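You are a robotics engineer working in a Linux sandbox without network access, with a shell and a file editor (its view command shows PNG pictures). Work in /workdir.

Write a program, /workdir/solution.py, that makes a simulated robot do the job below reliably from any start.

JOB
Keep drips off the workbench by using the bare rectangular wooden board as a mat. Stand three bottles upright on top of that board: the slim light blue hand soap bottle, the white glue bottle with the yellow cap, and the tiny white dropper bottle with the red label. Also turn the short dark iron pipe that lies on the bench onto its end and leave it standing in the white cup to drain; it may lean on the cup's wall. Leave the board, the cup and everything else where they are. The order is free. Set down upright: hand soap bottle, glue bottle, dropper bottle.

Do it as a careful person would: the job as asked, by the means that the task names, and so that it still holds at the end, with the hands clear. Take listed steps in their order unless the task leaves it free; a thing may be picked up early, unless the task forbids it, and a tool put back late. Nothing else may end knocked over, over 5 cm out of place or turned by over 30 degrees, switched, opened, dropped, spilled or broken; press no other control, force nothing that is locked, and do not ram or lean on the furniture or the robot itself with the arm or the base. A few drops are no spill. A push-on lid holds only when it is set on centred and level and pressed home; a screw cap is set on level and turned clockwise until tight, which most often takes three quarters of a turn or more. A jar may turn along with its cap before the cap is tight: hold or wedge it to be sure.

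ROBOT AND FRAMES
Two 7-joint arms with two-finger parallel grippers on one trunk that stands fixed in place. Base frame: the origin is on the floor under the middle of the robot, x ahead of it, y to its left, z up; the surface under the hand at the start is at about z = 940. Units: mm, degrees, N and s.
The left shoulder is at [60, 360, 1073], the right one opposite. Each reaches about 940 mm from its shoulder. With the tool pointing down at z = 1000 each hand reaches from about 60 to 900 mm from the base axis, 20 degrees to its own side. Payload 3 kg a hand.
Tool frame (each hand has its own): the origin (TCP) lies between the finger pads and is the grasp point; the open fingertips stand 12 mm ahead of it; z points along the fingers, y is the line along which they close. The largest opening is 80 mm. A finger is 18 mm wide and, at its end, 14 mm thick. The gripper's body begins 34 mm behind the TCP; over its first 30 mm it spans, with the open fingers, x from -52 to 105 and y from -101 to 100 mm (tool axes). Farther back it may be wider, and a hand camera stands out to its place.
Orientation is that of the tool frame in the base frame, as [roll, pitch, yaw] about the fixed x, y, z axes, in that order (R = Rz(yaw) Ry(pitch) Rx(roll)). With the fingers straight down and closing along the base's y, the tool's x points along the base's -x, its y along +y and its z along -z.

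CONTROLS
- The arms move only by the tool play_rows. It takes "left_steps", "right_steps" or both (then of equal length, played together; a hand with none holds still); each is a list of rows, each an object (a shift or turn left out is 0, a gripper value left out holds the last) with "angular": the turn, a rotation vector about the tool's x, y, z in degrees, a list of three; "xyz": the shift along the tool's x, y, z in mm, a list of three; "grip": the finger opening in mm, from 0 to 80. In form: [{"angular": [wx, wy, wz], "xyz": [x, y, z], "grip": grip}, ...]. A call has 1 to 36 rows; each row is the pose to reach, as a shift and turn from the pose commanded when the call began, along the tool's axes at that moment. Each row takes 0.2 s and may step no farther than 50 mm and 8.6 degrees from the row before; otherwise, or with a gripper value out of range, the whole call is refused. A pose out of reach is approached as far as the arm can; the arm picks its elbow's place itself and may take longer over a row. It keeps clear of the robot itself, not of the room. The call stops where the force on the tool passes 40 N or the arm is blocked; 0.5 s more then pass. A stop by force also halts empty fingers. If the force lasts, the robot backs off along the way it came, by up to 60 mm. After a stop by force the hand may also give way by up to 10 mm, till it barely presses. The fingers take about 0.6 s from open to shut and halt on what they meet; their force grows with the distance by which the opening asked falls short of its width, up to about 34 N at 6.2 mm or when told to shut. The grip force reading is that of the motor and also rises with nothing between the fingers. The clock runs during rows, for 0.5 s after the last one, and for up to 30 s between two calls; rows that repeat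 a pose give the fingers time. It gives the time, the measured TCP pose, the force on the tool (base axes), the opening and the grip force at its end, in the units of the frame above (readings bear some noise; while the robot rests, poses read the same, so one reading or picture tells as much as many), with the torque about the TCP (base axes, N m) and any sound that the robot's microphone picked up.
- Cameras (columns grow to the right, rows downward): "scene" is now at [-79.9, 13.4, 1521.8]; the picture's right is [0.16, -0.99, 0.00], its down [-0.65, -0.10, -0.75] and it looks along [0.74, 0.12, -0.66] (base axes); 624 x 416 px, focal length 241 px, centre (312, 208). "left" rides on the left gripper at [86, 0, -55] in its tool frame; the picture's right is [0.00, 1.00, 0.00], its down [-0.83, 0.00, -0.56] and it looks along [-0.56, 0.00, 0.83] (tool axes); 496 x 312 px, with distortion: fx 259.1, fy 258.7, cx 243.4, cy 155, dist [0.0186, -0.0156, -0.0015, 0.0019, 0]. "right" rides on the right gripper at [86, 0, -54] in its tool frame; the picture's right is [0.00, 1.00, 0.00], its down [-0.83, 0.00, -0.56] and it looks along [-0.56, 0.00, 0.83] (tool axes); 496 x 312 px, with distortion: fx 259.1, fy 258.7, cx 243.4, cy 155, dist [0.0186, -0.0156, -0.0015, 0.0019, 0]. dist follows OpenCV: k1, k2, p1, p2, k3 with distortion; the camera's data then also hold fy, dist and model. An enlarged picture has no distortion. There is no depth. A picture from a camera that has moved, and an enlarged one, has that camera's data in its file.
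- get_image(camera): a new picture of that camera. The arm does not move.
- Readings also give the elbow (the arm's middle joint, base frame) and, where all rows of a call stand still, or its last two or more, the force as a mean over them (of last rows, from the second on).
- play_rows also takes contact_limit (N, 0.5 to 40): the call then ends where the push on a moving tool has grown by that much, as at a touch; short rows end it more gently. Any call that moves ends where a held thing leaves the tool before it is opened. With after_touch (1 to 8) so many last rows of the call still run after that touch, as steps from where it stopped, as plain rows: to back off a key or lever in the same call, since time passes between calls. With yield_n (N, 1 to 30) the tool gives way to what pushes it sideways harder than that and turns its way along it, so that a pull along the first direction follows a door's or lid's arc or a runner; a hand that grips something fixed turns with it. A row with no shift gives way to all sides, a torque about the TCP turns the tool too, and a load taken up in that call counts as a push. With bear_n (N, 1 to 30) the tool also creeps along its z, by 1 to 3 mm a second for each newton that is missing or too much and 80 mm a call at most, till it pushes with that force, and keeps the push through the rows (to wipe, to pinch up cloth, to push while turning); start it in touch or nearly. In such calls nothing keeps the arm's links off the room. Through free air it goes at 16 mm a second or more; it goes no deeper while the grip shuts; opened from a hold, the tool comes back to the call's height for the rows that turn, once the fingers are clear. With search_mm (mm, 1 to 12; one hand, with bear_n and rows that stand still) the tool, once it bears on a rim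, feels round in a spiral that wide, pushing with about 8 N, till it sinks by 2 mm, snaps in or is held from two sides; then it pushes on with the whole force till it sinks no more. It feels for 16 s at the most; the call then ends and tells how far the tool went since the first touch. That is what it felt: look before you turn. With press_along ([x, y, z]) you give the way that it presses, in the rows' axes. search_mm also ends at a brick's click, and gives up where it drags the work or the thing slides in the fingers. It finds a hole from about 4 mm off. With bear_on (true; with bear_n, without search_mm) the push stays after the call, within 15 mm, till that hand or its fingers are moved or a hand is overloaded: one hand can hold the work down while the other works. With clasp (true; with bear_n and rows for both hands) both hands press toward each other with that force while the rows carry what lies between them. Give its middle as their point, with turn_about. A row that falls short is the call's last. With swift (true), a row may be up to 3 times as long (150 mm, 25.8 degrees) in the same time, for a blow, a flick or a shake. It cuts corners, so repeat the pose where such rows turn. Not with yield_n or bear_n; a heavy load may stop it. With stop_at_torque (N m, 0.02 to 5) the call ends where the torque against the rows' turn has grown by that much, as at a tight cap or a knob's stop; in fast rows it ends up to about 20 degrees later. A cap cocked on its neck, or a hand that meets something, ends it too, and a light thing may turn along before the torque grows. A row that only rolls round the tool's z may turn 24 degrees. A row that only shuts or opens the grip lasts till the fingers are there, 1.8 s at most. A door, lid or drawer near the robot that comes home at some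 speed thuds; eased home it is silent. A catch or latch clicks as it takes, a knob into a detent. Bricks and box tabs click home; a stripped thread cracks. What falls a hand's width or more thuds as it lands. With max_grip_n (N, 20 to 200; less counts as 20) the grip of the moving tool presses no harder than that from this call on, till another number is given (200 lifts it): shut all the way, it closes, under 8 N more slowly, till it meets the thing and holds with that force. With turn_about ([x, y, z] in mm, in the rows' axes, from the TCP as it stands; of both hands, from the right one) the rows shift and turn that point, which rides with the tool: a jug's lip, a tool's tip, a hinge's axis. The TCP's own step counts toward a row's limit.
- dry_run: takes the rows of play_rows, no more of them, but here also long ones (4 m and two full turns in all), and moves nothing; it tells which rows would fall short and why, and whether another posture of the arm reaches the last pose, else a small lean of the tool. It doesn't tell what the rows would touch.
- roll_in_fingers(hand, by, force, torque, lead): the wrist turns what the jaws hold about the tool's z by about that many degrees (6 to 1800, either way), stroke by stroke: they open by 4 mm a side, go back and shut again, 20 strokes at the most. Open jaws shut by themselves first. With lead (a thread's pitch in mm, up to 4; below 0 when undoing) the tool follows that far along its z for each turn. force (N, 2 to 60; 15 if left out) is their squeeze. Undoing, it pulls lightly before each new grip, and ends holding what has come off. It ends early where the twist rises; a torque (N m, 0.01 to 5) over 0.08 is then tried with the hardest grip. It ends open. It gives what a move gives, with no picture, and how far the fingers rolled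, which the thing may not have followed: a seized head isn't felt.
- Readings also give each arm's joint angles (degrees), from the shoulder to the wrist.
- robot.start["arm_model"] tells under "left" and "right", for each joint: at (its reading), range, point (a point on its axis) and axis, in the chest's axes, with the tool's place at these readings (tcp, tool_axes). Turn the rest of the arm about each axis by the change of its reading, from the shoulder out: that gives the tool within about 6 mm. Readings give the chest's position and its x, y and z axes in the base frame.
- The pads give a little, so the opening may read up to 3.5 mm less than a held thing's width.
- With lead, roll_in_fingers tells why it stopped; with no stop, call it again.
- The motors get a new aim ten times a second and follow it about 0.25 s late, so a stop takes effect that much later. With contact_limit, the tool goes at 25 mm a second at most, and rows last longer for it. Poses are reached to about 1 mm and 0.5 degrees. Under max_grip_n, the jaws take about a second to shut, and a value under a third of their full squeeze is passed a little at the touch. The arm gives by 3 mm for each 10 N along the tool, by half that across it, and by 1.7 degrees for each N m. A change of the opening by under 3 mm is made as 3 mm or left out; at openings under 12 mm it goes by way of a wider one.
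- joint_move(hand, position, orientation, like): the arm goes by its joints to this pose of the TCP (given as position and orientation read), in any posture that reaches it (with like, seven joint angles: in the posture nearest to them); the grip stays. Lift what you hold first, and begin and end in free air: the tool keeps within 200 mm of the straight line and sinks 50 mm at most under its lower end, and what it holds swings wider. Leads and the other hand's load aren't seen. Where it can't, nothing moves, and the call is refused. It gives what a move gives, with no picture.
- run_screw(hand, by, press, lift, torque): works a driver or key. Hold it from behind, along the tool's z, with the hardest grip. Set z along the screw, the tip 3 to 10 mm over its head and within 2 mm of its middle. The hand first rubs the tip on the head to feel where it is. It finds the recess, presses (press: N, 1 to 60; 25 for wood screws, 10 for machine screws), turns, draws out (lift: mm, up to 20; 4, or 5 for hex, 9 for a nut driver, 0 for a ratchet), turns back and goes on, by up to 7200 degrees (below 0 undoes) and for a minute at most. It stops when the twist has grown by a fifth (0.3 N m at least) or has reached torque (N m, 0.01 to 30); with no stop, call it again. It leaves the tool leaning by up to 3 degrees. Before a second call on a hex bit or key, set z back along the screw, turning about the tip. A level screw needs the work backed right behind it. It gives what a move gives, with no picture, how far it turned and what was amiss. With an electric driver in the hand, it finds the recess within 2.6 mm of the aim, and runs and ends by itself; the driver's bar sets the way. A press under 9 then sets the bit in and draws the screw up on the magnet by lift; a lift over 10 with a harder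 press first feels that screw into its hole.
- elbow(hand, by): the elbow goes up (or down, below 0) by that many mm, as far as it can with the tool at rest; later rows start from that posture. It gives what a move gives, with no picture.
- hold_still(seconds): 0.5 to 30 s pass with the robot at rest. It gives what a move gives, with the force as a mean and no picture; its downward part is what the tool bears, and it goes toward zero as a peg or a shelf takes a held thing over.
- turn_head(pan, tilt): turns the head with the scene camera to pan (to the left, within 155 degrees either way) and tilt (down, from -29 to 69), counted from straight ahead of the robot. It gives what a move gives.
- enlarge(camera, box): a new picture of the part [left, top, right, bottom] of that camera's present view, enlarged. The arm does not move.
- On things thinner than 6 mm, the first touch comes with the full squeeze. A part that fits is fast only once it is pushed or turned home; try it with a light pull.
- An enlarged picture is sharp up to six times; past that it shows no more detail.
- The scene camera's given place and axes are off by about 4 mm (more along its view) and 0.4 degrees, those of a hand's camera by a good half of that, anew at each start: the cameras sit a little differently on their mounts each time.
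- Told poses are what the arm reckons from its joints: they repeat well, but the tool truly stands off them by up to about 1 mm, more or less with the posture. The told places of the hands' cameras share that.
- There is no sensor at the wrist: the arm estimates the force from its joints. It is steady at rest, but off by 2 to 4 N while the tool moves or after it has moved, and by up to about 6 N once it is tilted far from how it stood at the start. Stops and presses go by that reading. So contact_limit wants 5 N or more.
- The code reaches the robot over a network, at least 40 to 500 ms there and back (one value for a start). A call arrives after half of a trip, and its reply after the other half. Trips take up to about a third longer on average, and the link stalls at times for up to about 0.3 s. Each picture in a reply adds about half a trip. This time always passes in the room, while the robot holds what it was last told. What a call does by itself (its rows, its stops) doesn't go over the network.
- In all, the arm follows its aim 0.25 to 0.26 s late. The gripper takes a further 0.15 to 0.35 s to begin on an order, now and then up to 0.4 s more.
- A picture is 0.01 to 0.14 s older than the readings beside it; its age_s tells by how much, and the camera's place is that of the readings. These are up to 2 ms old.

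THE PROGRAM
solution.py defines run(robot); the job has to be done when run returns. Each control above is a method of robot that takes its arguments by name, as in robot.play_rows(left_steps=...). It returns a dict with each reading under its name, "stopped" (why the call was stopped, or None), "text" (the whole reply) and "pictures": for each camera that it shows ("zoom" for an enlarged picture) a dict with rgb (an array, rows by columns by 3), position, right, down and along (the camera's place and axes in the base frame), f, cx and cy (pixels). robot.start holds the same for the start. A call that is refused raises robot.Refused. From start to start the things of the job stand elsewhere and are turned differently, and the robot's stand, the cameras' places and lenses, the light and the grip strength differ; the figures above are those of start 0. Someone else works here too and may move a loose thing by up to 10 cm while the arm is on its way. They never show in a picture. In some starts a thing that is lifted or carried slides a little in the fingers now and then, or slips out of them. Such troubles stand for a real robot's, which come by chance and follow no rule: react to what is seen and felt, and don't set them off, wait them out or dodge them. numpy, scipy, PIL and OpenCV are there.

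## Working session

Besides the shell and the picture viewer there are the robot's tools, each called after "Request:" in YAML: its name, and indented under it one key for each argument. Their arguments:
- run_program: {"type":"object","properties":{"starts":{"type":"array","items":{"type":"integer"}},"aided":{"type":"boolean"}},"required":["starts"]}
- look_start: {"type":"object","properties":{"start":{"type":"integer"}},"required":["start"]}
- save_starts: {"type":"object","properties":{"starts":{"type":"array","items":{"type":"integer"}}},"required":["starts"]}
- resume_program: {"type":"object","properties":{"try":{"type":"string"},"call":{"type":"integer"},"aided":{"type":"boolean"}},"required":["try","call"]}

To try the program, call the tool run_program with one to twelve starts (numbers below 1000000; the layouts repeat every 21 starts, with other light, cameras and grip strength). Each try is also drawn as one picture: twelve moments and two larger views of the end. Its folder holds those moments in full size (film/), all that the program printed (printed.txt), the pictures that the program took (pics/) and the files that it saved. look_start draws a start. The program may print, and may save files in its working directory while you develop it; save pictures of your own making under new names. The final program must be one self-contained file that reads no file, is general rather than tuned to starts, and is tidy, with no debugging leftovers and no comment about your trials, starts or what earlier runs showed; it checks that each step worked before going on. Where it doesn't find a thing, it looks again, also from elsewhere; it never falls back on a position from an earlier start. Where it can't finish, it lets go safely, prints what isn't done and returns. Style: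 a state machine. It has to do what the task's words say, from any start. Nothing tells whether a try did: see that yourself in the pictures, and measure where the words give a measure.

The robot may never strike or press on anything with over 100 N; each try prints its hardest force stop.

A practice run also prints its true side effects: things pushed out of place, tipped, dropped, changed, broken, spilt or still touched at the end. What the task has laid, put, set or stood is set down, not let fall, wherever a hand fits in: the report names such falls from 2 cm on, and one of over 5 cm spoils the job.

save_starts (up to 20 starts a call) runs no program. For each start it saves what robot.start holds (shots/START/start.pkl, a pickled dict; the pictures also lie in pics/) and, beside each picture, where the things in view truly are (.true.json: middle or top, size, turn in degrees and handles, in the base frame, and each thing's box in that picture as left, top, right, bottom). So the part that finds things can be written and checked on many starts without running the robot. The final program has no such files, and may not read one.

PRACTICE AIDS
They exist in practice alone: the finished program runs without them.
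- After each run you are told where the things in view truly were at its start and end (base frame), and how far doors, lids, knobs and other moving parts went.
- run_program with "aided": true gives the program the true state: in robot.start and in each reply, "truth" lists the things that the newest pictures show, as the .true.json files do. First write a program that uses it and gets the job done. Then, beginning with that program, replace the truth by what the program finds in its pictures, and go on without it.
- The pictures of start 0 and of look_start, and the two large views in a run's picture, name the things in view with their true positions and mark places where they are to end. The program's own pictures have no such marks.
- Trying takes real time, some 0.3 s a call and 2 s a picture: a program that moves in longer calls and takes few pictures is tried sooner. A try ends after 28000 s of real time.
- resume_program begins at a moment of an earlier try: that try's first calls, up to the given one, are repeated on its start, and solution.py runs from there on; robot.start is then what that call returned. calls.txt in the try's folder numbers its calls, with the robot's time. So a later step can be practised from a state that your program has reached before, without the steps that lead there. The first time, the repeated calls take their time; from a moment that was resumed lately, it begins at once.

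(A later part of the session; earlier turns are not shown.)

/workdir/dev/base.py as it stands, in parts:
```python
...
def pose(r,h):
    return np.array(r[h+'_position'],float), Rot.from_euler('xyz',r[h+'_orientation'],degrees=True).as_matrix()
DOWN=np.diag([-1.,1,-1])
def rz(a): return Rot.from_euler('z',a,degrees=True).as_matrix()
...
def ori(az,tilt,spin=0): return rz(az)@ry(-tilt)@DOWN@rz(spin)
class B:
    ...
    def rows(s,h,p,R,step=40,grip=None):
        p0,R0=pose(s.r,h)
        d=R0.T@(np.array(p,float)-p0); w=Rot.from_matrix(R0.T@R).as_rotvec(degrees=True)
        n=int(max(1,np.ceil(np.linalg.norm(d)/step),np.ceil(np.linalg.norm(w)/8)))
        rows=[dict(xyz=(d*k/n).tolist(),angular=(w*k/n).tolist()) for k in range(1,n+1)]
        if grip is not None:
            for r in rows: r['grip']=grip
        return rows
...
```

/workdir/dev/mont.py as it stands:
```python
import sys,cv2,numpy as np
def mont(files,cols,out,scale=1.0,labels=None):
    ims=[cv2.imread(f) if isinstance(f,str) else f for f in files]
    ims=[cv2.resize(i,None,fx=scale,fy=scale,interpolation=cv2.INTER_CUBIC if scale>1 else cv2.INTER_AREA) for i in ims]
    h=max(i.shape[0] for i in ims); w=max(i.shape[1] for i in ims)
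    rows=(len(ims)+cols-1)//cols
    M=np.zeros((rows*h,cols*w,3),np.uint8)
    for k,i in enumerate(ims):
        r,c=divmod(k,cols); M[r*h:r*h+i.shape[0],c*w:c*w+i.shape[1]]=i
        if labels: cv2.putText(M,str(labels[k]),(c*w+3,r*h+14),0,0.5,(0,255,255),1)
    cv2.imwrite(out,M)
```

```bash
cd /workdir; cat > dev/geo.py <<'E'
import pickle,numpy as np,cv2,sys
sys.path.insert(0,'dev')
from mont import *
o=pickle.load(open('runs/004_start0/geo.pkl','rb'))
def rect(p,O,A,B,ar,br,s):
    a=np.arange(ar[0],ar[1],1/s); b=np.arange(br[1],br[0],-1/s)
    P=O+a[None,:,None]*A+b[:,None,None]*B
    d=P-p['position']; z=d@p['along']
    u=p['cx']+p['f']*(d@p['right'])/z-0.5; v=p['cy']+p['f']*(d@p['down'])/z-0.5
    im=cv2.remap(p['rgb'][...,::-1].copy(),u.astype('f4'),v.astype('f4'),cv2.INTER_CUBIC)
    im=(255*(im/255.)**0.7).astype('u1')
    ov=im.copy()
    for x in range(int(np.ceil(ar[0]/20)*20),ar[1],20):
        c=int((x-ar[0])*s); cv2.line(ov,(c,0),(c,im.shape[0]),(0,255,0) if x else (0,0,255),1); cv2.putText(im,str(x),(c,12),0,.35,(0,255,255))
    for y in range(int(np.ceil(br[0]/20)*20),br[1],20):
        c=int((br[1]-y)*s); cv2.line(ov,(0,c),(im.shape[1],c),(0,255,0) if y else (0,0,255),1); cv2.putText(im,str(y),(0,c),0,.35,(0,255,255))
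    return cv2.addWeighted(im,.75,ov,.25,0)
L=[]
p,(P,R)=o['side']; L.append(rect(p,P,R[:,0],-R[:,2],(-110,130),(-25,175),2.6))
p,(P,R)=o['front']; L.append(rect(p,P,R[:,1],-R[:,2],(-120,120),(-25,175),2.6))
p,(P,R)=o['back']; L.append(rect(p,P,R[:,1],-R[:,2],(-120,120),(-25,175),2.6))
mont(L,3,'dev/m1.png')
L=[]
for n,w in (('soap',40),('glue',40),('dropper',40),('cup',60)):
    p,t=o[n]; C=np.array(t['centre']); C[2]=940
    d=C-p['position']; d[2]=0; d/=np.linalg.norm(d)
    L.append(rect(p,C,np.array([d[1],-d[0],0]),np.array([0,0,1.]),(-w,w),(-10,200),4))
cv2.imwrite('dev/m2.png',np.hstack(L))
E
python3 dev/geo.py
```

```text
(no output)
```

View /workdir/dev/m1.png

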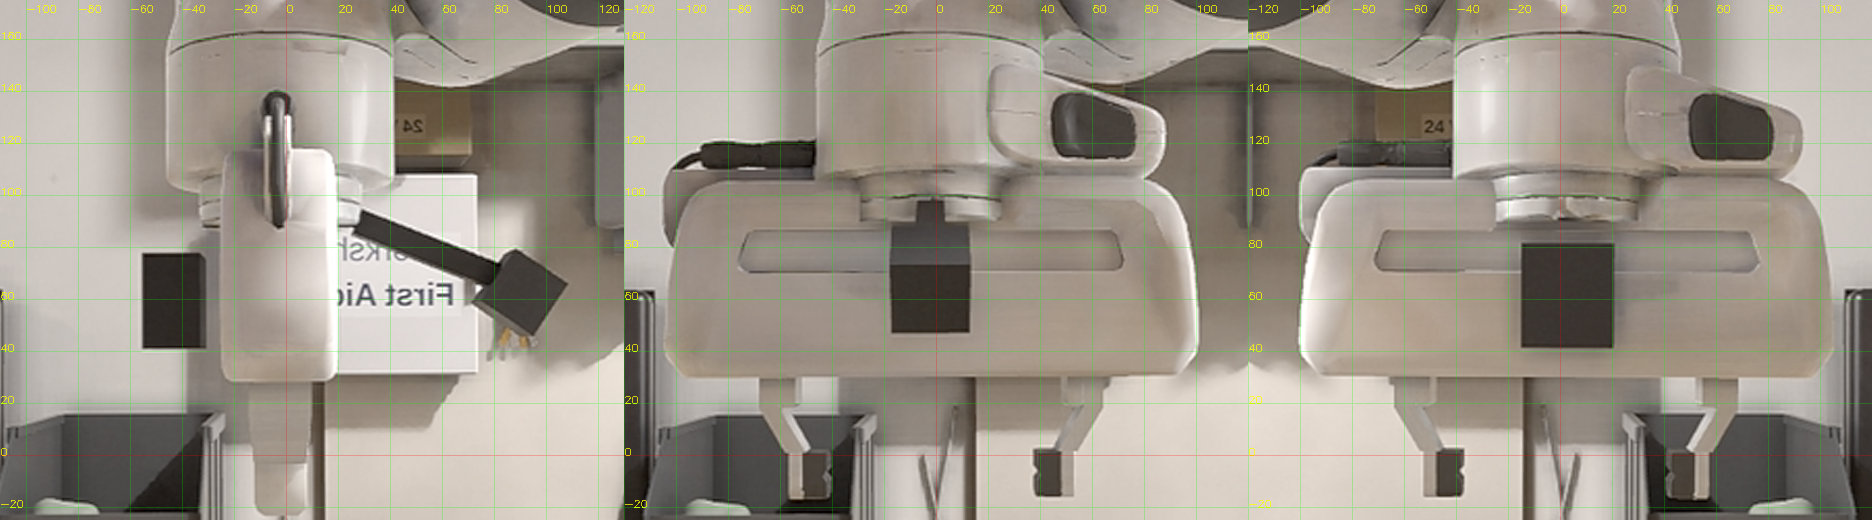

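View /workdir/dev/m2.png

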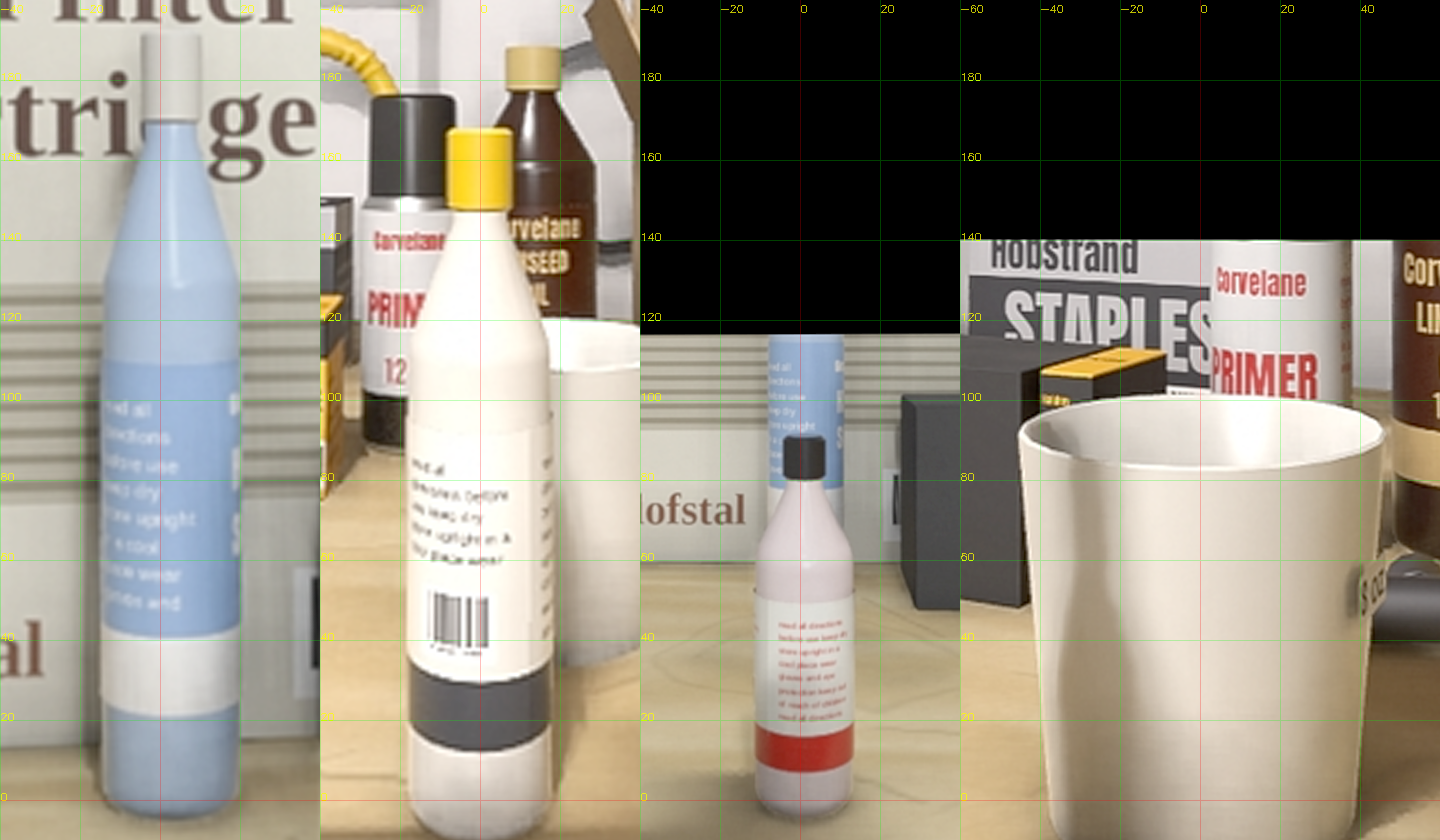

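```bash
cd /workdir
cat > dev/edge.py <<'E'
import pickle,numpy as np,cv2,json
for s in range(40):
    d=pickle.load(open(f'shots/{s}/start.pkl','rb')); p=d['pictures']['scene']
    xs=np.arange(0,1100,5.); ys=np.arange(-300,300,5.)
    P=np.stack(np.broadcast_arrays(xs[:,None],ys[None],940.),-1)-p['position']
    z=P@p['along']; u=p['cx']+p['f']*(P@p['right'])/z; v=p['cy']+p['f']*(P@p['down'])/z
    im=cv2.remap(cv2.GaussianBlur(p['rgb'],(0,0),1),u.astype('f4'),v.astype('f4'),1).astype(float)+4
    rg=np.log(im[...,0]/im[...,1]); gb=np.log(im[...,1]/im[...,2])
    wood=(rg>0)&(rg<0.42)&(gb>0.12)&(gb<0.75)&(im.max(-1)>50)
    f=wood.mean(1)
    k=np.convolve(f,np.r_[np.ones(30),-np.ones(20)*1.5][::-1][::-1],'same')
    c=np.r_[0,np.cumsum(f)]; i=np.arange(20,len(xs)-30); sc=(c[i+30]-c[i])/30-(c[i]-c[i-20])/20
    print(s,xs[i[sc.argmax()]],round(sc.max(),2),end=' | ')
E
python3 dev/edge.py
```

```text
0 380.0 0.67 | 1 425.0 0.7 | 2 435.0 0.69 | 3 420.0 0.74 | 4 420.0 0.64 | 5 465.0 0.72 | 6 425.0 0.66 | 7 435.0 0.75 | 8 420.0 0.71 | 9 465.0 0.75 | 10 430.0 0.72 | 11 460.0 0.65 | 12 150.0 0.91 | 13 420.0 0.66 | 14 425.0 0.7 | 15 425.0 0.72 | 16 430.0 0.67 | 17 465.0 0.78 | 18 425.0 0.73 | 19 300.0 0.74 | 20 465.0 0.74 | 21 385.0 0.72 | 22 425.0 0.68 | 23 430.0 0.71 | 24 430.0 0.72 | 25 410.0 0.63 | 26 460.0 0.68 | 27 425.0 0.66 | 28 425.0 0.68 | 29 430.0 0.7 | 30 470.0 0.72 | 31 425.0 0.75 | 32 460.0 0.66 | 33 145.0 0.9 | 34 425.0 0.7 | 35 430.0 0.67 | 36 430.0 0.7 | 37 420.0 0.63 | 38 465.0 0.75 | 39 425.0 0.71 | 
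```

```bash
cd /workdir; cat dev/base.py > solution.py; cat >> solution.py <<'E'
import cv2
def edge(p):
    xs=np.arange(0,1100,5.); ys=np.arange(-300,300,5.)
    P=np.stack(np.broadcast_arrays(xs[:,None],ys[None],940.),-1)-p['position']
    z=P@p['along']; u=p['cx']+p['f']*(P@p['right'])/z; v=p['cy']+p['f']*(P@p['down'])/z
    im=cv2.remap(cv2.GaussianBlur(p['rgb'],(0,0),1),u.astype('f4'),v.astype('f4'),1).astype(float)+4
    rg=np.log(im[...,0]/im[...,1]); gb=np.log(im[...,1]/im[...,2])
    wood=(rg>0)&(rg<0.42)&(gb>0.12)&(gb<0.75)&(im.max(-1)>50)
    c=np.r_[0,np.cumsum(wood.mean(1))]; i=np.arange(20,len(xs)-30); sc=(c[i+30]-c[i])/30-(c[i]-c[i-20])/20
    return xs[i[sc.argmax()]]
def both(b,goals):
    D={};n=1
    for h,(p,R) in goals.items():
        p0,R0=pose(b.r,h)
        d=R0.T@(np.array(p,float)-p0); w=Rot.from_matrix(R0.T@R).as_rotvec(degrees=True)
        n=int(max(n,np.ceil(np.linalg.norm(d)/40),np.ceil(np.linalg.norm(w)/8))); D[h]=d,w
    b.r=b.robot.play_rows(**{h+'_steps':[dict(xyz=(d*k/n).tolist(),angular=(w*k/n).tolist()) for k in range(1,n+1)] for h,(d,w) in D.items()})
    for h,(p,R) in goals.items():
        e=np.linalg.norm(pose(b.r,h)[0]-p)
        if e>3 or b.r['stopped']: print('off',h,p,e,b.r['stopped'])
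def run(robot):
    b=B(robot); out={'views':[],'truth':{t['name']:t for t in robot.start['truth']},'start':robot.start}
    xe=edge(robot.start['pictures']['scene']); out['xe']=xe
    for i,dx in enumerate((140,60,-20)):
        for dy in ((-100,0,100) if i%2==0 else (100,0,-100)):
            both(b,{'left':([xe+dx+90,200+dy,1310],ori(0,5)),'right':([xe+dx+90,-280+dy,1310],ori(0,5))})
            for h in ('left','right'):
                r=robot.get_image(camera=h); out['views'].append((h,r['pictures'][h],pose(b.r,h)))
                for t in r.get('truth',[]): out['truth'][t['name']]=t
    pickle.dump(out,open('survey.pkl','wb'))
E
```

```text
(no output)
```

Request:
run_program:
  starts: [0,1,4,12]
  aided: true

```text
start 0: the program ran to its end; ended at 30 s after 27 calls; force stops 0; side effects: none; picture: runs/005_start0/film.png
truly, at the start (base frame, mm): hand cleaner bottle middle [812.0, 152.0, 1035.0], turned 1.0 degrees; sample board middle [650.0, -29.0, 959.0], turned -178.0 degrees; wood glue bottle middle [549.0, -276.0, 1025.0], turned 130.0 degrees; water test dropper bottle middle [597.0, 151.0, 985.0], turned 48.0 degrees; iron pipe nipple middle [674.0, 279.0, 953.0], turned -121.0 degrees; mixing cup middle [657.0, -300.0, 988.0], turned 4.0 degrees; primer spray can middle [865.0, -238.0, 1035.0], turned -90.0 degrees; fuse pack middle [801.0, -194.0, 982.0], turned -90.0 degrees; iron tee middle [803.0, -313.0, 951.0], turned -70.0 degrees; fire starter box middle [814.0, -514.0, 1045.0], turned -90.0 degrees; linseed oil bottle middle [920.0, -306.0, 1050.0], turned -90.0 degrees; drain auger box middle [801.0, -36.0, 982.0], turned -90.0 degrees
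truly, at the end (base frame, mm): hand cleaner bottle middle [812.0, 152.0, 1035.0], turned 1.0 degrees; sample board middle [650.0, -29.0, 959.0], turned -178.0 degrees; wood glue bottle middle [549.0, -276.0, 1025.0], turned 130.0 degrees; water test dropper bottle middle [597.0, 151.0, 985.0], turned 48.0 degrees; iron pipe nipple middle [674.0, 279.0, 953.0], turned -121.0 degrees; mixing cup middle [657.0, -300.0, 988.0], turned 4.0 degrees; shop rag middle [664.0, 484.0, 960.0], its own corners [[598.0, 562.0, 943.0], [585.0, 456.0, 947.0], [665.0, 377.0, 947.0], [731.0, 532.0, 943.0]], 39% lying open
truly, parts that move: torch gas knob turns from 0 (shut) to 120 (open) degrees: 0 at the start, 0 to 0 on the way, 0 at the end

start 1: the program ran to its end; ended at 30 s after 27 calls; force stops 0; side effects: none; picture: runs/005_start1/film.png
truly, at the start (base frame, mm): hand cleaner bottle middle [721.0, 295.0, 1035.0], turned -96.0 degrees; sample board middle [659.0, -101.0, 959.0], turned 157.0 degrees; wood glue bottle middle [759.0, -320.0, 1025.0], turned -158.0 degrees; water test dropper bottle middle [735.0, 144.0, 985.0], turned 97.0 degrees; iron pipe nipple middle [797.0, 234.0, 953.0], turned 84.0 degrees; mixing cup middle [632.0, -364.0, 988.0], turned -99.0 degrees; shop rag middle [714.0, 434.0, 960.0], its own corners [[648.0, 512.0, 943.0], [635.0, 406.0, 947.0], [715.0, 327.0, 947.0], [781.0, 483.0, 943.0]], 39% lying open; leak finder can middle [830.0, 480.0, 1025.0], turned -100.0 degrees; cutting oil can middle [810.0, 521.0, 1030.0], turned -80.0 degrees; laser level middle [940.0, 403.0, 1025.0], turned -90.0 degrees; propane torch middle [930.0, 500.0, 1186.0], turned -90.0 degrees; green tape roll middle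 [970.0, 40.0, 1199.0], turned -90.0 degrees; spa filter box middle [970.0, 130.0, 1057.0], turned -90.0 degrees
truly, at the end (base frame, mm): hand cleaner bottle middle [721.0, 295.0, 1035.0], turned -96.0 degrees; sample board middle [659.0, -101.0, 959.0], turned 157.0 degrees; wood glue bottle middle [759.0, -320.0, 1025.0], turned -158.0 degrees; water test dropper bottle middle [735.0, 144.0, 985.0], turned 97.0 degrees; iron pipe nipple middle [797.0, 234.0, 953.0], turned 84.0 degrees; mixing cup middle [632.0, -364.0, 988.0], turned -99.0 degrees; shop rag middle [714.0, 434.0, 960.0], its own corners [[648.0, 512.0, 943.0], [635.0, 406.0, 947.0], [715.0, 327.0, 947.0], [781.0, 483.0, 943.0]], 39% lying open
truly, parts that move: torch gas knob turns from 0 (shut) to 120 (open) degrees: 0 at the start, 0 to 0 on the way, 0 at the end
off right [np.float64(575.0), -380, 1310] 3.179622619116887 None

start 4: the program ran to its end; ended at 24 s after 27 calls; force stops 0; side effects: none; picture: runs/005_start4/film.png
truly, at the start (base frame, mm): hand cleaner bottle middle [934.0, 370.0, 1035.0], turned 179.0 degrees; sample board middle [699.0, -7.0, 959.0], turned 100.0 degrees; wood glue bottle middle [940.0, -89.0, 1025.0], turned 77.0 degrees; water test dropper bottle middle [698.0, 259.0, 985.0], turned 35.0 degrees; iron pipe nipple middle [816.0, 297.0, 953.0], turned 42.0 degrees; mixing cup middle [660.0, -401.0, 988.0], turned 143.0 degrees; shop rag middle [714.0, 484.0, 960.0], its own corners [[648.0, 562.0, 943.0], [635.0, 456.0, 947.0], [715.0, 377.0, 947.0], [781.0, 532.0, 943.0]], 39% lying open; leak finder can middle [830.0, 530.0, 1025.0], turned -100.0 degrees; cutting oil can middle [810.0, 571.0, 1030.0], turned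 -80.0 degrees
truly, at the end (base frame, mm): hand cleaner bottle middle [934.0, 370.0, 1035.0], turned 179.0 degrees; sample board middle [699.0, -7.0, 959.0], turned 100.0 degrees; wood glue bottle middle [940.0, -89.0, 1025.0], turned 77.0 degrees; water test dropper bottle middle [698.0, 259.0, 985.0], turned 35.0 degrees; iron pipe nipple middle [816.0, 297.0, 953.0], turned 42.0 degrees; mixing cup middle [660.0, -401.0, 988.0], turned 143.0 degrees
off right [np.float64(490.0), -280, 1310] 3.512833614050015 None

start 12: the program ran to its end; ended at 32 s after 27 calls; force stops 0; side effects: none; picture: runs/005_start12/film.png
truly, at the start (base frame, mm): hand cleaner bottle middle [375.0, 298.0, 1035.0], turned -124.0 degrees; sample board middle [363.0, 29.0, 959.0], turned -100.0 degrees; wood glue bottle middle [419.0, -392.0, 1025.0], turned 88.0 degrees; water test dropper bottle middle [449.0, 313.0, 985.0], turned -120.0 degrees; iron pipe nipple middle [437.0, 223.0, 953.0], turned -151.0 degrees; mixing cup middle [271.0, -209.0, 988.0], turned -109.0 degrees; green tape roll middle [620.0, 90.0, 1199.0], turned -90.0 degrees; spa filter box middle [620.0, 180.0, 1057.0], turned -90.0 degrees; torch igniter button middle [561.0, 542.0, 1270.0], slid to -0.0 (shut 0.0, open 4.0); torch gas knob middle [554.0, 542.0, 1225.0], turned to 0.0 degrees (shut 0.0, open 120.0); water heater cord middle [796.0, 127.0, 1312.0]; primer spray can middle [565.0, -238.0, 1035.0], turned -90.0 degrees; laser level middle [590.0, 453.0, 1025.0], turned -90.0 degrees; level mount middle [673.0, 407.0, 990.0], turned -90.0 degrees; propane torch middle [580.0, 550.0, 1186.0], turned -90.0 degrees; drain auger box middle [501.0, -36.0, 982.0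], turned -90.0 degrees
truly, at the end (base frame, mm): hand cleaner bottle middle [375.0, 298.0, 1035.0], turned -124.0 degrees; sample board middle [363.0, 29.0, 959.0], turned -100.0 degrees; wood glue bottle middle [419.0, -392.0, 1025.0], turned 88.0 degrees; water test dropper bottle middle [449.0, 313.0, 985.0], turned -120.0 degrees; iron pipe nipple middle [437.0, 223.0, 953.0], turned -151.0 degrees; mixing cup middle [271.0, -209.0, 988.0], turned -109.0 degrees; shop rag middle [364.0, 484.0, 960.0], its own corners [[298.0, 562.0, 943.0], [285.0, 456.0, 947.0], [365.0, 377.0, 947.0], [431.0, 532.0, 943.0]], 39% lying open; fuse pack middle [501.0, -193.0, 982.0], turned -90.0 degrees; primer spray can middle [565.0, -238.0, 1035.0], turned -90.0 degrees
truly, parts that move: torch igniter button slides from 0 (shut) to 4 (open) mm: -0 at the start, -0 to -0 on the way, -0 at the end; torch gas knob turns from 0 (shut) to 120 (open) degrees: 0 at the start, 0 to 0 on the way, 0 at the end; heater cold valve turns from 0 (shut) to 90 (open) degrees: 90 at the start, 90 to 90 on the way, 90 at the end
```

```bash
cd /workdir; mkdir -p src; cat > dev/stereo0.py <<'E'
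import pickle,numpy as np,cv2,sys,time
from scipy import ndimage as ndi
sys.path.insert(0,'dev')
from mont import *
BENCH=940.
class View:
    def __init__(s,p,tool=None):
        rgb=p['rgb']; s.h,s.w=rgb.shape[:2]
        s.K=np.array([[p['f'],0,p['cx']-.5],[0,p.get('fy',p['f']),p['cy']-.5],[0,0,1]])
        if 'dist' in p:
            m=cv2.initUndistortRectifyMap(s.K,np.array(p['dist'],float),None,s.K,(s.w,s.h),cv2.CV_32FC1)
            rgb=cv2.remap(rgb,*m,cv2.INTER_CUBIC,borderMode=cv2.BORDER_REPLICATE)
        s.rgb=rgb; s.c=np.array(p['position'],float); s.R=np.array([p['right'],p['down'],p['along']],float)
        s.P=s.K@s.R
        s.free=np.ones((s.h,s.w),np.uint8)
        if tool is not None:
            t,R=tool
            for sg in (-1,1):
                for box in (((-11,11),(37,56),(-8,14)),((-12,12),(42,69),(-36,-4))):
                    pts=np.array([[x,sg*y,z] for x in box[0] for y in box[1] for z in box[2]])@R.T+t
                    u,_=s.project(pts)
                    cv2.fillConvexPoly(s.free,cv2.convexHull(np.round(u).astype('i4')),0)
    def project(s,X):
        q=(X-s.c)@s.P.T
        return q[...,:2]/np.maximum(q[...,2:],1e-3),q[...,2]
    def plane(s,z):
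        return s.P@np.array([[1,0,-s.c[0]],[0,1,-s.c[1]],[0,0,z-s.c[2]]])
def feats(v):
    im=cv2.GaussianBlur(v.rgb.astype('f4'),(0,0),0.7)+10
    L=np.log(im.mean(-1)); lg=np.log(im)
    hp=L-cv2.GaussianBlur(L,(0,0),2.5)
    hp=hp/np.sqrt(cv2.GaussianBlur(hp*hp,(0,0),3)+0.015**2)
    lg=cv2.GaussianBlur(lg,(0,0),0.7)
    F=np.dstack([hp*22,(L-np.median(L[v.free>0]))*50,(lg[...,0]-lg[...,1])*200,(lg[...,1]-lg[...,2])*160])+128
    F=np.clip(F,30,255).astype('u1'); F[v.free==0]=0
    return F,L
def sgm(C,L,p1=10,p2=90):
    S=np.zeros(C.shape,np.int16)
    for ax in (0,1):
        Cv=np.ascontiguousarray(C if ax==0 else C.transpose(1,0,2)); Lv=L if ax==0 else L.T
        T=np.zeros(Cv.shape,np.int16)
        for order in (range(len(Cv)),range(len(Cv)-1,-1,-1)):
            prev=None
            for i in order:
                if prev is None: cur=Cv[i].astype(np.int16)
                else:
                    P2=(p1*2+p2/(1+np.abs(Lv[i]-Lv[j])/0.05)).astype(np.int16)[:,None]
                    m=np.minimum(prev,P2); q=prev+p1
                    np.minimum(m[:,1:],q[:,:-1],out=m[:,1:]); np.minimum(m[:,:-1],q[:,1:],out=m[:,:-1])
                    cur=m+Cv[i]
                T[i]+=cur; prev=cur-cur.min(1,keepdims=True); j=i
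        S+=T if ax==0 else T.transpose(1,0,2)
    return S
def sweep(ref,nb):
    inv=np.linspace(1/(ref.c[2]-BENCH+20),1/(ref.c[2]-BENCH-290),110)
    inv=1/(ref.c[2]-BENCH+20)+(inv[-1]-inv[0])*np.linspace(0,1,96)**1.5
    Z=ref.c[2]-1/inv
    C=np.empty((len(Z),ref.h,ref.w),np.uint8); one=np.ones((1,4),'f4'); cap=np.full_like(ref.F,25)
    for k,z in enumerate(Z):
        Hi=np.linalg.inv(ref.plane(z)); cs=[]
        for v in nb:
            W=cv2.warpPerspective(v.F,v.plane(z)@Hi,(ref.w,ref.h),flags=cv2.INTER_LINEAR|cv2.WARP_INVERSE_MAP)
            c=cv2.transform(cv2.min(cv2.absdiff(W,ref.F),cap),one)
            c[W[...,0]<25]=45
            cs.append(cv2.blur(c,(3,3)))
        a,b=cv2.min(cs[0],cs[1]),cv2.max(cs[0],cs[1])
        for c in cs[2:]:
            b=cv2.min(b,cv2.max(a,c)); a=cv2.min(a,c)
        C[k]=cv2.addWeighted(a,.5,b,.5,0)
    C[:,ref.free==0]=0
    C=np.ascontiguousarray(C.transpose(1,2,0))
    S=sgm(C,ref.L)
    k=S.argmin(-1).clip(1,len(Z)-2)
    g=lambda A,d:np.take_along_axis(A,(k+d)[...,None],-1)[...,0].astype('f4')
    a,b,c=g(S,-1),g(S,0),g(S,1)
    kk=k+np.clip((a-c)/(2*np.maximum(a+c-2*b,1)),-1,1)
    z=np.interp(kk,np.arange(len(Z)),Z).astype('f4')
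    cost=cv2.blur(g(C,0),(5,5))
    z[(ref.free==0)|(cost>32)]=np.nan
    return z
if __name__=='__main__':
    o=pickle.load(open(sys.argv[1]+'/survey.pkl','rb'))
    V=[(h,View(p,t)) for h,p,t in o['views']]
    for h,v in V: v.F,v.L=feats(v)
    ims=[]
    for i,(h,v) in enumerate(V):
        nb=sorted([w for g,w in V if g==h and w is not v],key=lambda w:np.linalg.norm(w.c-v.c))[:4]
        t=time.time(); v.z=sweep(v,nb)
        if i in (0,1,8,9,16,17):
            c=cv2.applyColorMap(np.clip(np.nan_to_num(v.z,nan=920)-920,0,300).__mul__(255/300).astype('u1'),cv2.COLORMAP_TURBO); c[np.isnan(v.z)]=0
            ims+=[v.rgb[...,::-1],c]
    print(time.time()-t)
    pickle.dump([(h,v.z) for h,v in V],open(sys.argv[1]+'/z.pkl','wb'))
    mont(ims,4,'dev/m1.png',0.85)
E
python3 dev/stereo0.py runs/005_start4
```

```text
0.586719274520874
```

View /workdir/dev/m1.png

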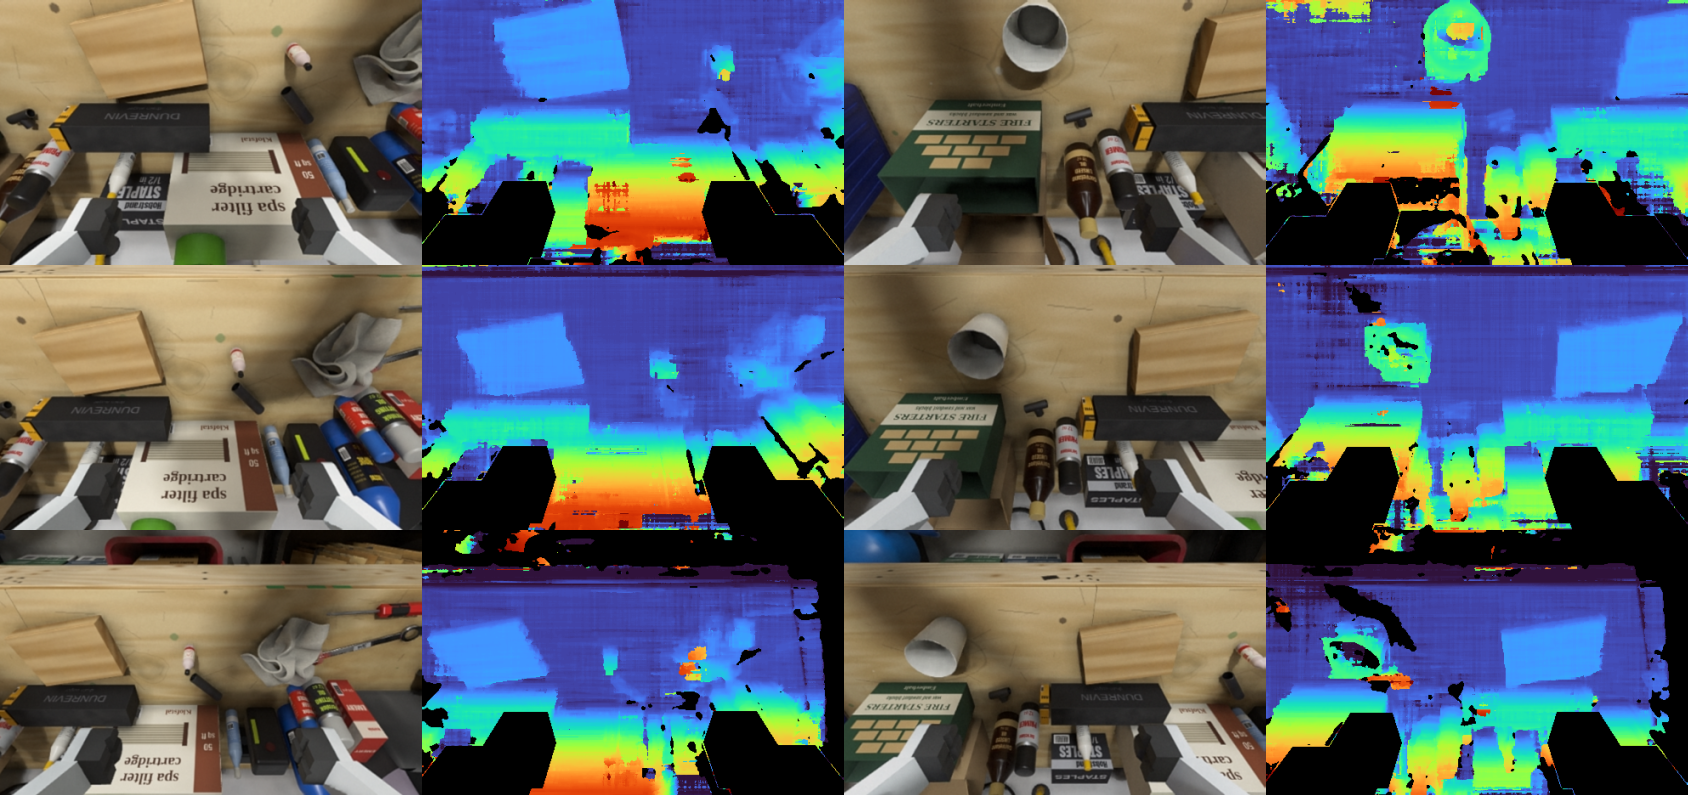

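```bash
cd /workdir; cat > dev/fuse0.py <<'E'
import sys; sys.path.insert(0,'dev')
from stereo0 import *
def fuse(V,x0,y0,nx,ny,c=4.):
    G=np.array([[0,c,x0],[c,0,y0],[0,0,1.]])
    Z=BENCH+2+4*np.arange(70); gain=np.zeros((len(Z),nx,ny),'f4')
    for v in V:
        zz=np.nan_to_num(v.z,nan=0).astype('f4')
        for k,z in enumerate(Z):
            s=cv2.warpPerspective(zz,v.plane(z)@G,(ny,nx),flags=cv2.INTER_NEAREST|cv2.WARP_INVERSE_MAP)
            d=s-z; ok=s>0
            gain[k]+=np.where(ok&(d<-2),-1,np.where((d>=-2)&(d<14),1.0,np.where(d>=14,0.08,0)))
    cum=np.concatenate([np.zeros((1,nx,ny),'f4'),np.cumsum(gain,0)])
    return BENCH+4.*cum.argmax(0)
def show(H,x0,y0,T,c=4.,s=2):
    im=cv2.applyColorMap(np.clip((H-920)*255/300,0,255).astype('u1'),cv2.COLORMAP_TURBO)
    im=cv2.resize(im,None,fx=s,fy=s,interpolation=0)
    for t in T.values():
        if 'size' in t:
            b=cv2.boxPoints(((t['centre'][0],t['centre'][1]),tuple(t['size'][:2]),t['yaw']))
            q=np.c_[((b[:,1]-y0)/c+.5)*s,((b[:,0]-x0)/c+.5)*s]
            cv2.polylines(im,[np.round(q).astype('i4')],True,(255,255,255),1)
    return im[::-1,::-1]
if __name__=='__main__':
    ims=[]
    for d in sys.argv[1:]:
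        o=pickle.load(open(d+'/survey.pkl','rb')); zs=pickle.load(open(d+'/z.pkl','rb'))
        V=[View(p,t) for h,p,t in o['views']]
        for v,(h,z) in zip(V,zs): v.z=z
        t=time.time(); H=fuse(V,o['xe'],-700,170,340); print(time.time()-t)
        ims.append(show(H,o['xe'],-700,o['truth'],s=2))
    mont(ims,2,'dev/m1.png',1.25)
E
for s in 0 1 12; do python3 dev/stereo0.py runs/005_start$s; done; python3 dev/fuse0.py runs/005_start{0,1,4,12}
```

```text
0.5462610721588135
0.6507108211517334
0.5422048568725586
0.5333003997802734
0.5283060073852539
0.5120174884796143
0.5254583358764648
```

View /workdir/dev/m1.png

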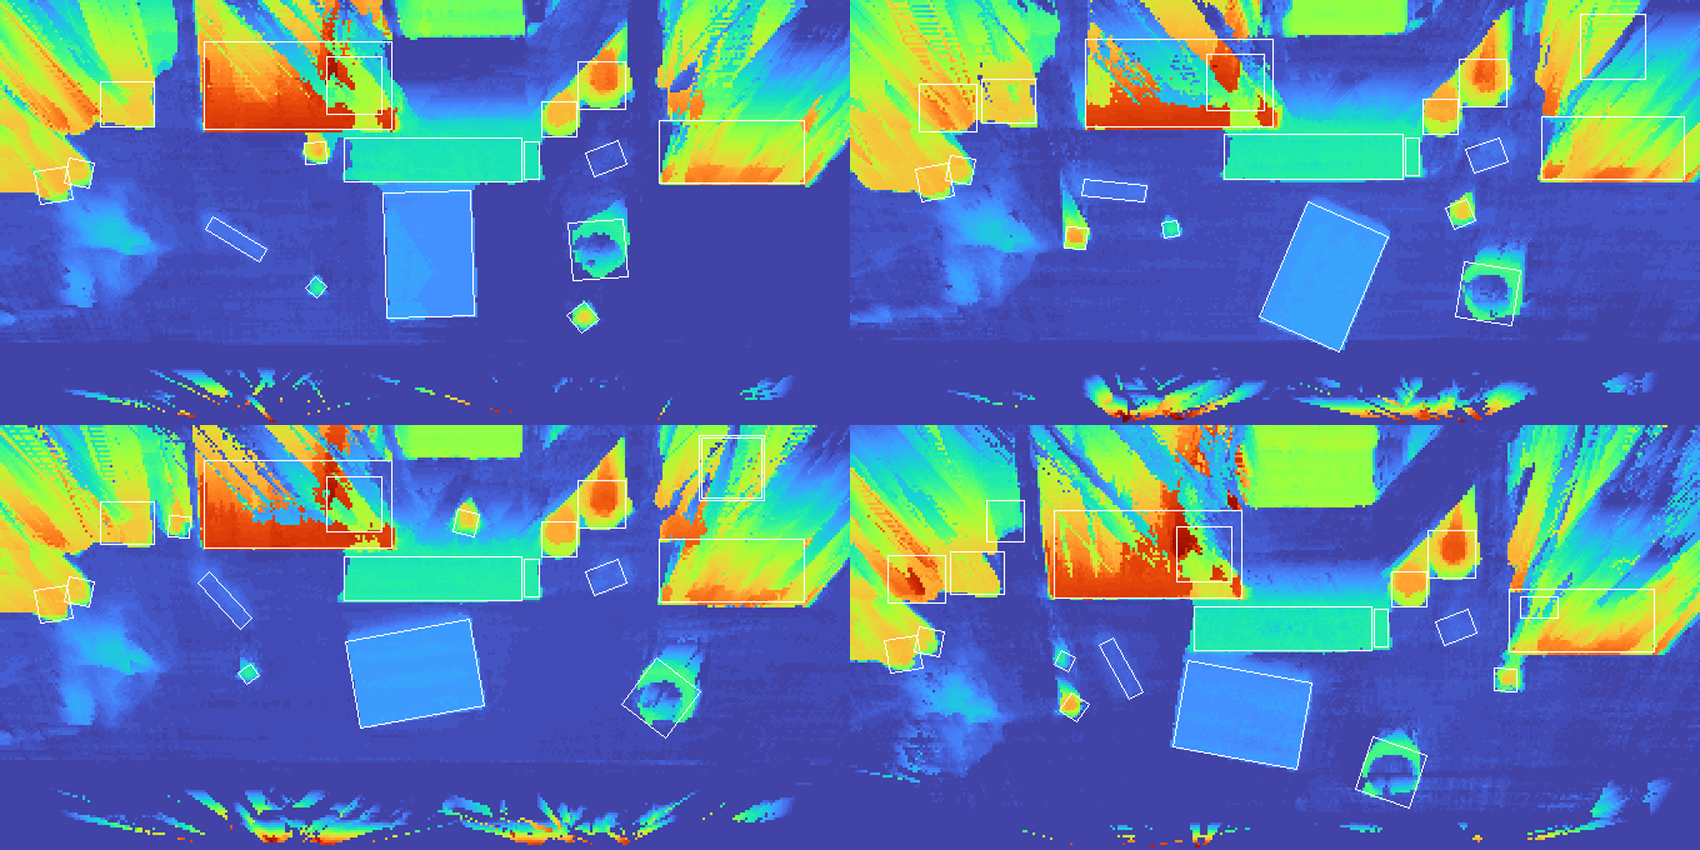

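```bash
cd /workdir
cat dev/base.py > solution.py; cat >> solution.py <<'E'
import io,contextlib
def run(robot):
    b=B(robot); log=open('log.txt','w')
    def go(*a,**k):
        with contextlib.redirect_stdout(log): return b.go(*a,**k)
    def grip(h,g,**k):
        b.r=robot.play_rows(**{h+'_steps':[dict(grip=g)]},**k)
    def rep(tag,h,name=None):
        s=f"{tag}: pos {b.r[h+'_position']} w {b.r[h+'_grip_width']} gf {b.r[h+'_grip_force']} F {b.r[h+'_force']} stop {b.r['stopped']}"
        if name:
            for t in robot.get_image(camera='scene')['truth']:
                if t['name']==name: s+=f" | {t['centre']} tilt {t['tilt']} yaw {t['yaw']}"
        extra=[l for l in b.r['text'].split('\n') if not l.startswith(('left_','right_','chest','head','t:','left joints','right joints'))]
        print(s,extra,file=log)
    D=ori(0,0)
    n='water test dropper bottle'
    go('left',[597,151,1100],D,grip=45)
    for z in (1022,1014,1005):
        go('left',[597,151,z],D); grip('left',0); rep('drop close',"left",n)
        if z>1005: grip('left',45)
    go('left',[597,151,1075],D); rep('lift','left',n)
    go('left',[600,0,1075],D); rep('carry','left',n)
    go('left',[600,0,1035],D,contact_limit=5); rep('touch','left',n)
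    grip('left',45); rep('open','left',n); go('left',[600,0,1200],D); rep('away','left',n)
    go('left',[550,250,1250],D)
    n='wood glue bottle'
    go('right',[549,-276,1200],D,grip=50)
    for z in (1085,1093,1102):
        go('right',[549,-276,z],D); grip('right',0); rep('glue close','right',n)
        if z<1100: grip('right',50)
    go('right',[549,-276,1170],D); rep('lift','right',n)
    go('right',[650,-65,1170],D); rep('carry','right',n)
    go('right',[650,-65,1130],D,contact_limit=5); rep('touch','right',n)
    grip('right',50); rep('open','right',n); go('right',[650,-65,1280],D); rep('away','right',n)
    go('right',[500,-300,1280],D)
    n='hand cleaner bottle'
    R=ori(0,35); P=np.array([812,152,1120.])
    go('left',P-70*R[:,2],R,grip=50); go('left',P,R); grip('left',0); rep('soap close','left',n)
    go('left',P+[0,0,70],R); rep('lift','left',n)
    go('left',[700,20,1190],ori(-30,35)); rep('carry','left',n)
    go('left',[715,5,1150],ori(-30,35),contact_limit=5); rep('touch','left',n)
    grip('left',50); rep('open','left',n); go('left',[650,40,1260],ori(-30,35)); rep('away','left',n)
    n='iron pipe nipple'
    R=ori(59-180,0); a=-R[:,0]; P=np.array([674,279,954.])-15*a
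    go('left',[600,279,1260],D); go('left',P+[0,0,200],R,grip=50); go('left',P,R,contact_limit=10); grip('left',0); rep('pipe close','left',n)
    go('left',P+[0,0,200],R); rep('lift','left',n)
    R=ori(-90,0); L=np.array([420,50,1120.])
    go('left',L,R); rep('offer','left',n)
    E=L+[0,-65,0]; R2=ori(90,-90)@rz(0)
    R2=np.array([[0,0,1.],[1,0,0],[0,1,0]]).T
    go('right',[420,-330,1250],ori(90,30),grip=50)
    for nm,R2 in (('camdown',ori(90,90)),):
        print(robot.dry_run(right_steps=b.rows('right',E+[0,-80,0],R2))['text'],file=log)
    go('right',E+[0,-100,0],R2); rep('pre','right',n); robot.get_image(camera='right')
    go('right',E+[0,15,0],R2,contact_limit=10); rep('in','right',n)
    grip('right',0); rep('both','right',n); rep('both','left')
    grip('left',50); rep('left open','right',n)
    go('left',L+[0,60,100],R); rep('left away','right',n)
    go('right',[450,-250,1200],ori(90,0)); rep('down','right',n)
    go('right',[657,-300,1200],ori(0,0)); rep('over','right',n)
    go('right',[657,-300,1060],ori(0,0)); rep('over','right',n); robot.get_image(camera='right')
    go('right',[657,-300,1015],ori(0,0),contact_limit=5); rep('touch','right',n)
    grip('right',38); rep('open','right',n); go('right',[657,-300,1200],D); rep('away','right',n)
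    log.close()
E
```

```text
(no output)
```

Request:
run_program:
  starts: [0]
  aided: true

```text
start 0: the program ran to its end; ended at 150 s after 95 calls; force stops 0; side effects: blind box was pushed out of place; picture: runs/006_start0/film.png
truly, at the start (base frame, mm): hand cleaner bottle middle [812.0, 152.0, 1035.0], turned 1.0 degrees; sample board middle [650.0, -29.0, 959.0], turned -178.0 degrees; wood glue bottle middle [549.0, -276.0, 1025.0], turned 130.0 degrees; water test dropper bottle middle [597.0, 151.0, 985.0], turned 48.0 degrees; iron pipe nipple middle [674.0, 279.0, 953.0], turned -121.0 degrees; mixing cup middle [657.0, -300.0, 988.0], turned 4.0 degrees; primer spray can middle [865.0, -238.0, 1035.0], turned -90.0 degrees; fuse pack middle [801.0, -194.0, 982.0], turned -90.0 degrees; iron tee middle [803.0, -313.0, 951.0], turned -70.0 degrees; fire starter box middle [814.0, -514.0, 1045.0], turned -90.0 degrees; linseed oil bottle middle [920.0, -306.0, 1050.0], turned -90.0 degrees; drain auger box middle [801.0, -36.0, 982.0], turned -90.0 degrees
truly, at the end (base frame, mm): hand cleaner bottle middle [723.0, 20.0, 1073.0], turned -17.0 degrees; sample board middle [649.0, -29.0, 959.0], turned -177.0 degrees; wood glue bottle middle [649.0, -66.0, 1063.0], turned 128.0 degrees; water test dropper bottle middle [600.0, 1.0, 1023.0], turned 46.0 degrees; iron pipe nipple middle [754.0, 300.0, 953.0], turned -132.0 degrees; mixing cup middle [657.0, -300.0, 988.0], turned 2.0 degrees; fuse pack middle [806.0, -244.0, 982.0], turned -83.0 degrees; primer spray can middle [869.0, -245.0, 1035.0], turned -87.0 degrees; iron tee middle [803.0, -313.0, 951.0], turned -70.0 degrees; linseed oil bottle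 middle [920.0, -306.0, 1050.0], turned -90.0 degrees; fire starter box middle [814.0, -514.0, 1045.0], turned -90.0 degrees; drain auger box middle [797.0, -90.0, 982.0], turned -83.0 degrees; open carton middle [1010.0, -476.0, 1080.0], turned -90.0 degrees
truly, parts that move: torch gas knob turns from 0 (shut) to 120 (open) degrees: 0 at the start, 0 to 0 on the way, 0 at the end; heater cold valve turns from 0 (shut) to 90 (open) degrees: 90 at the start, 90 to 90 on the way, 90 at the end; heater hot valve turns from 0 (shut) to 90 (open) degrees: 90 at the start, 90 to 90 on the way, 90 at the end
```

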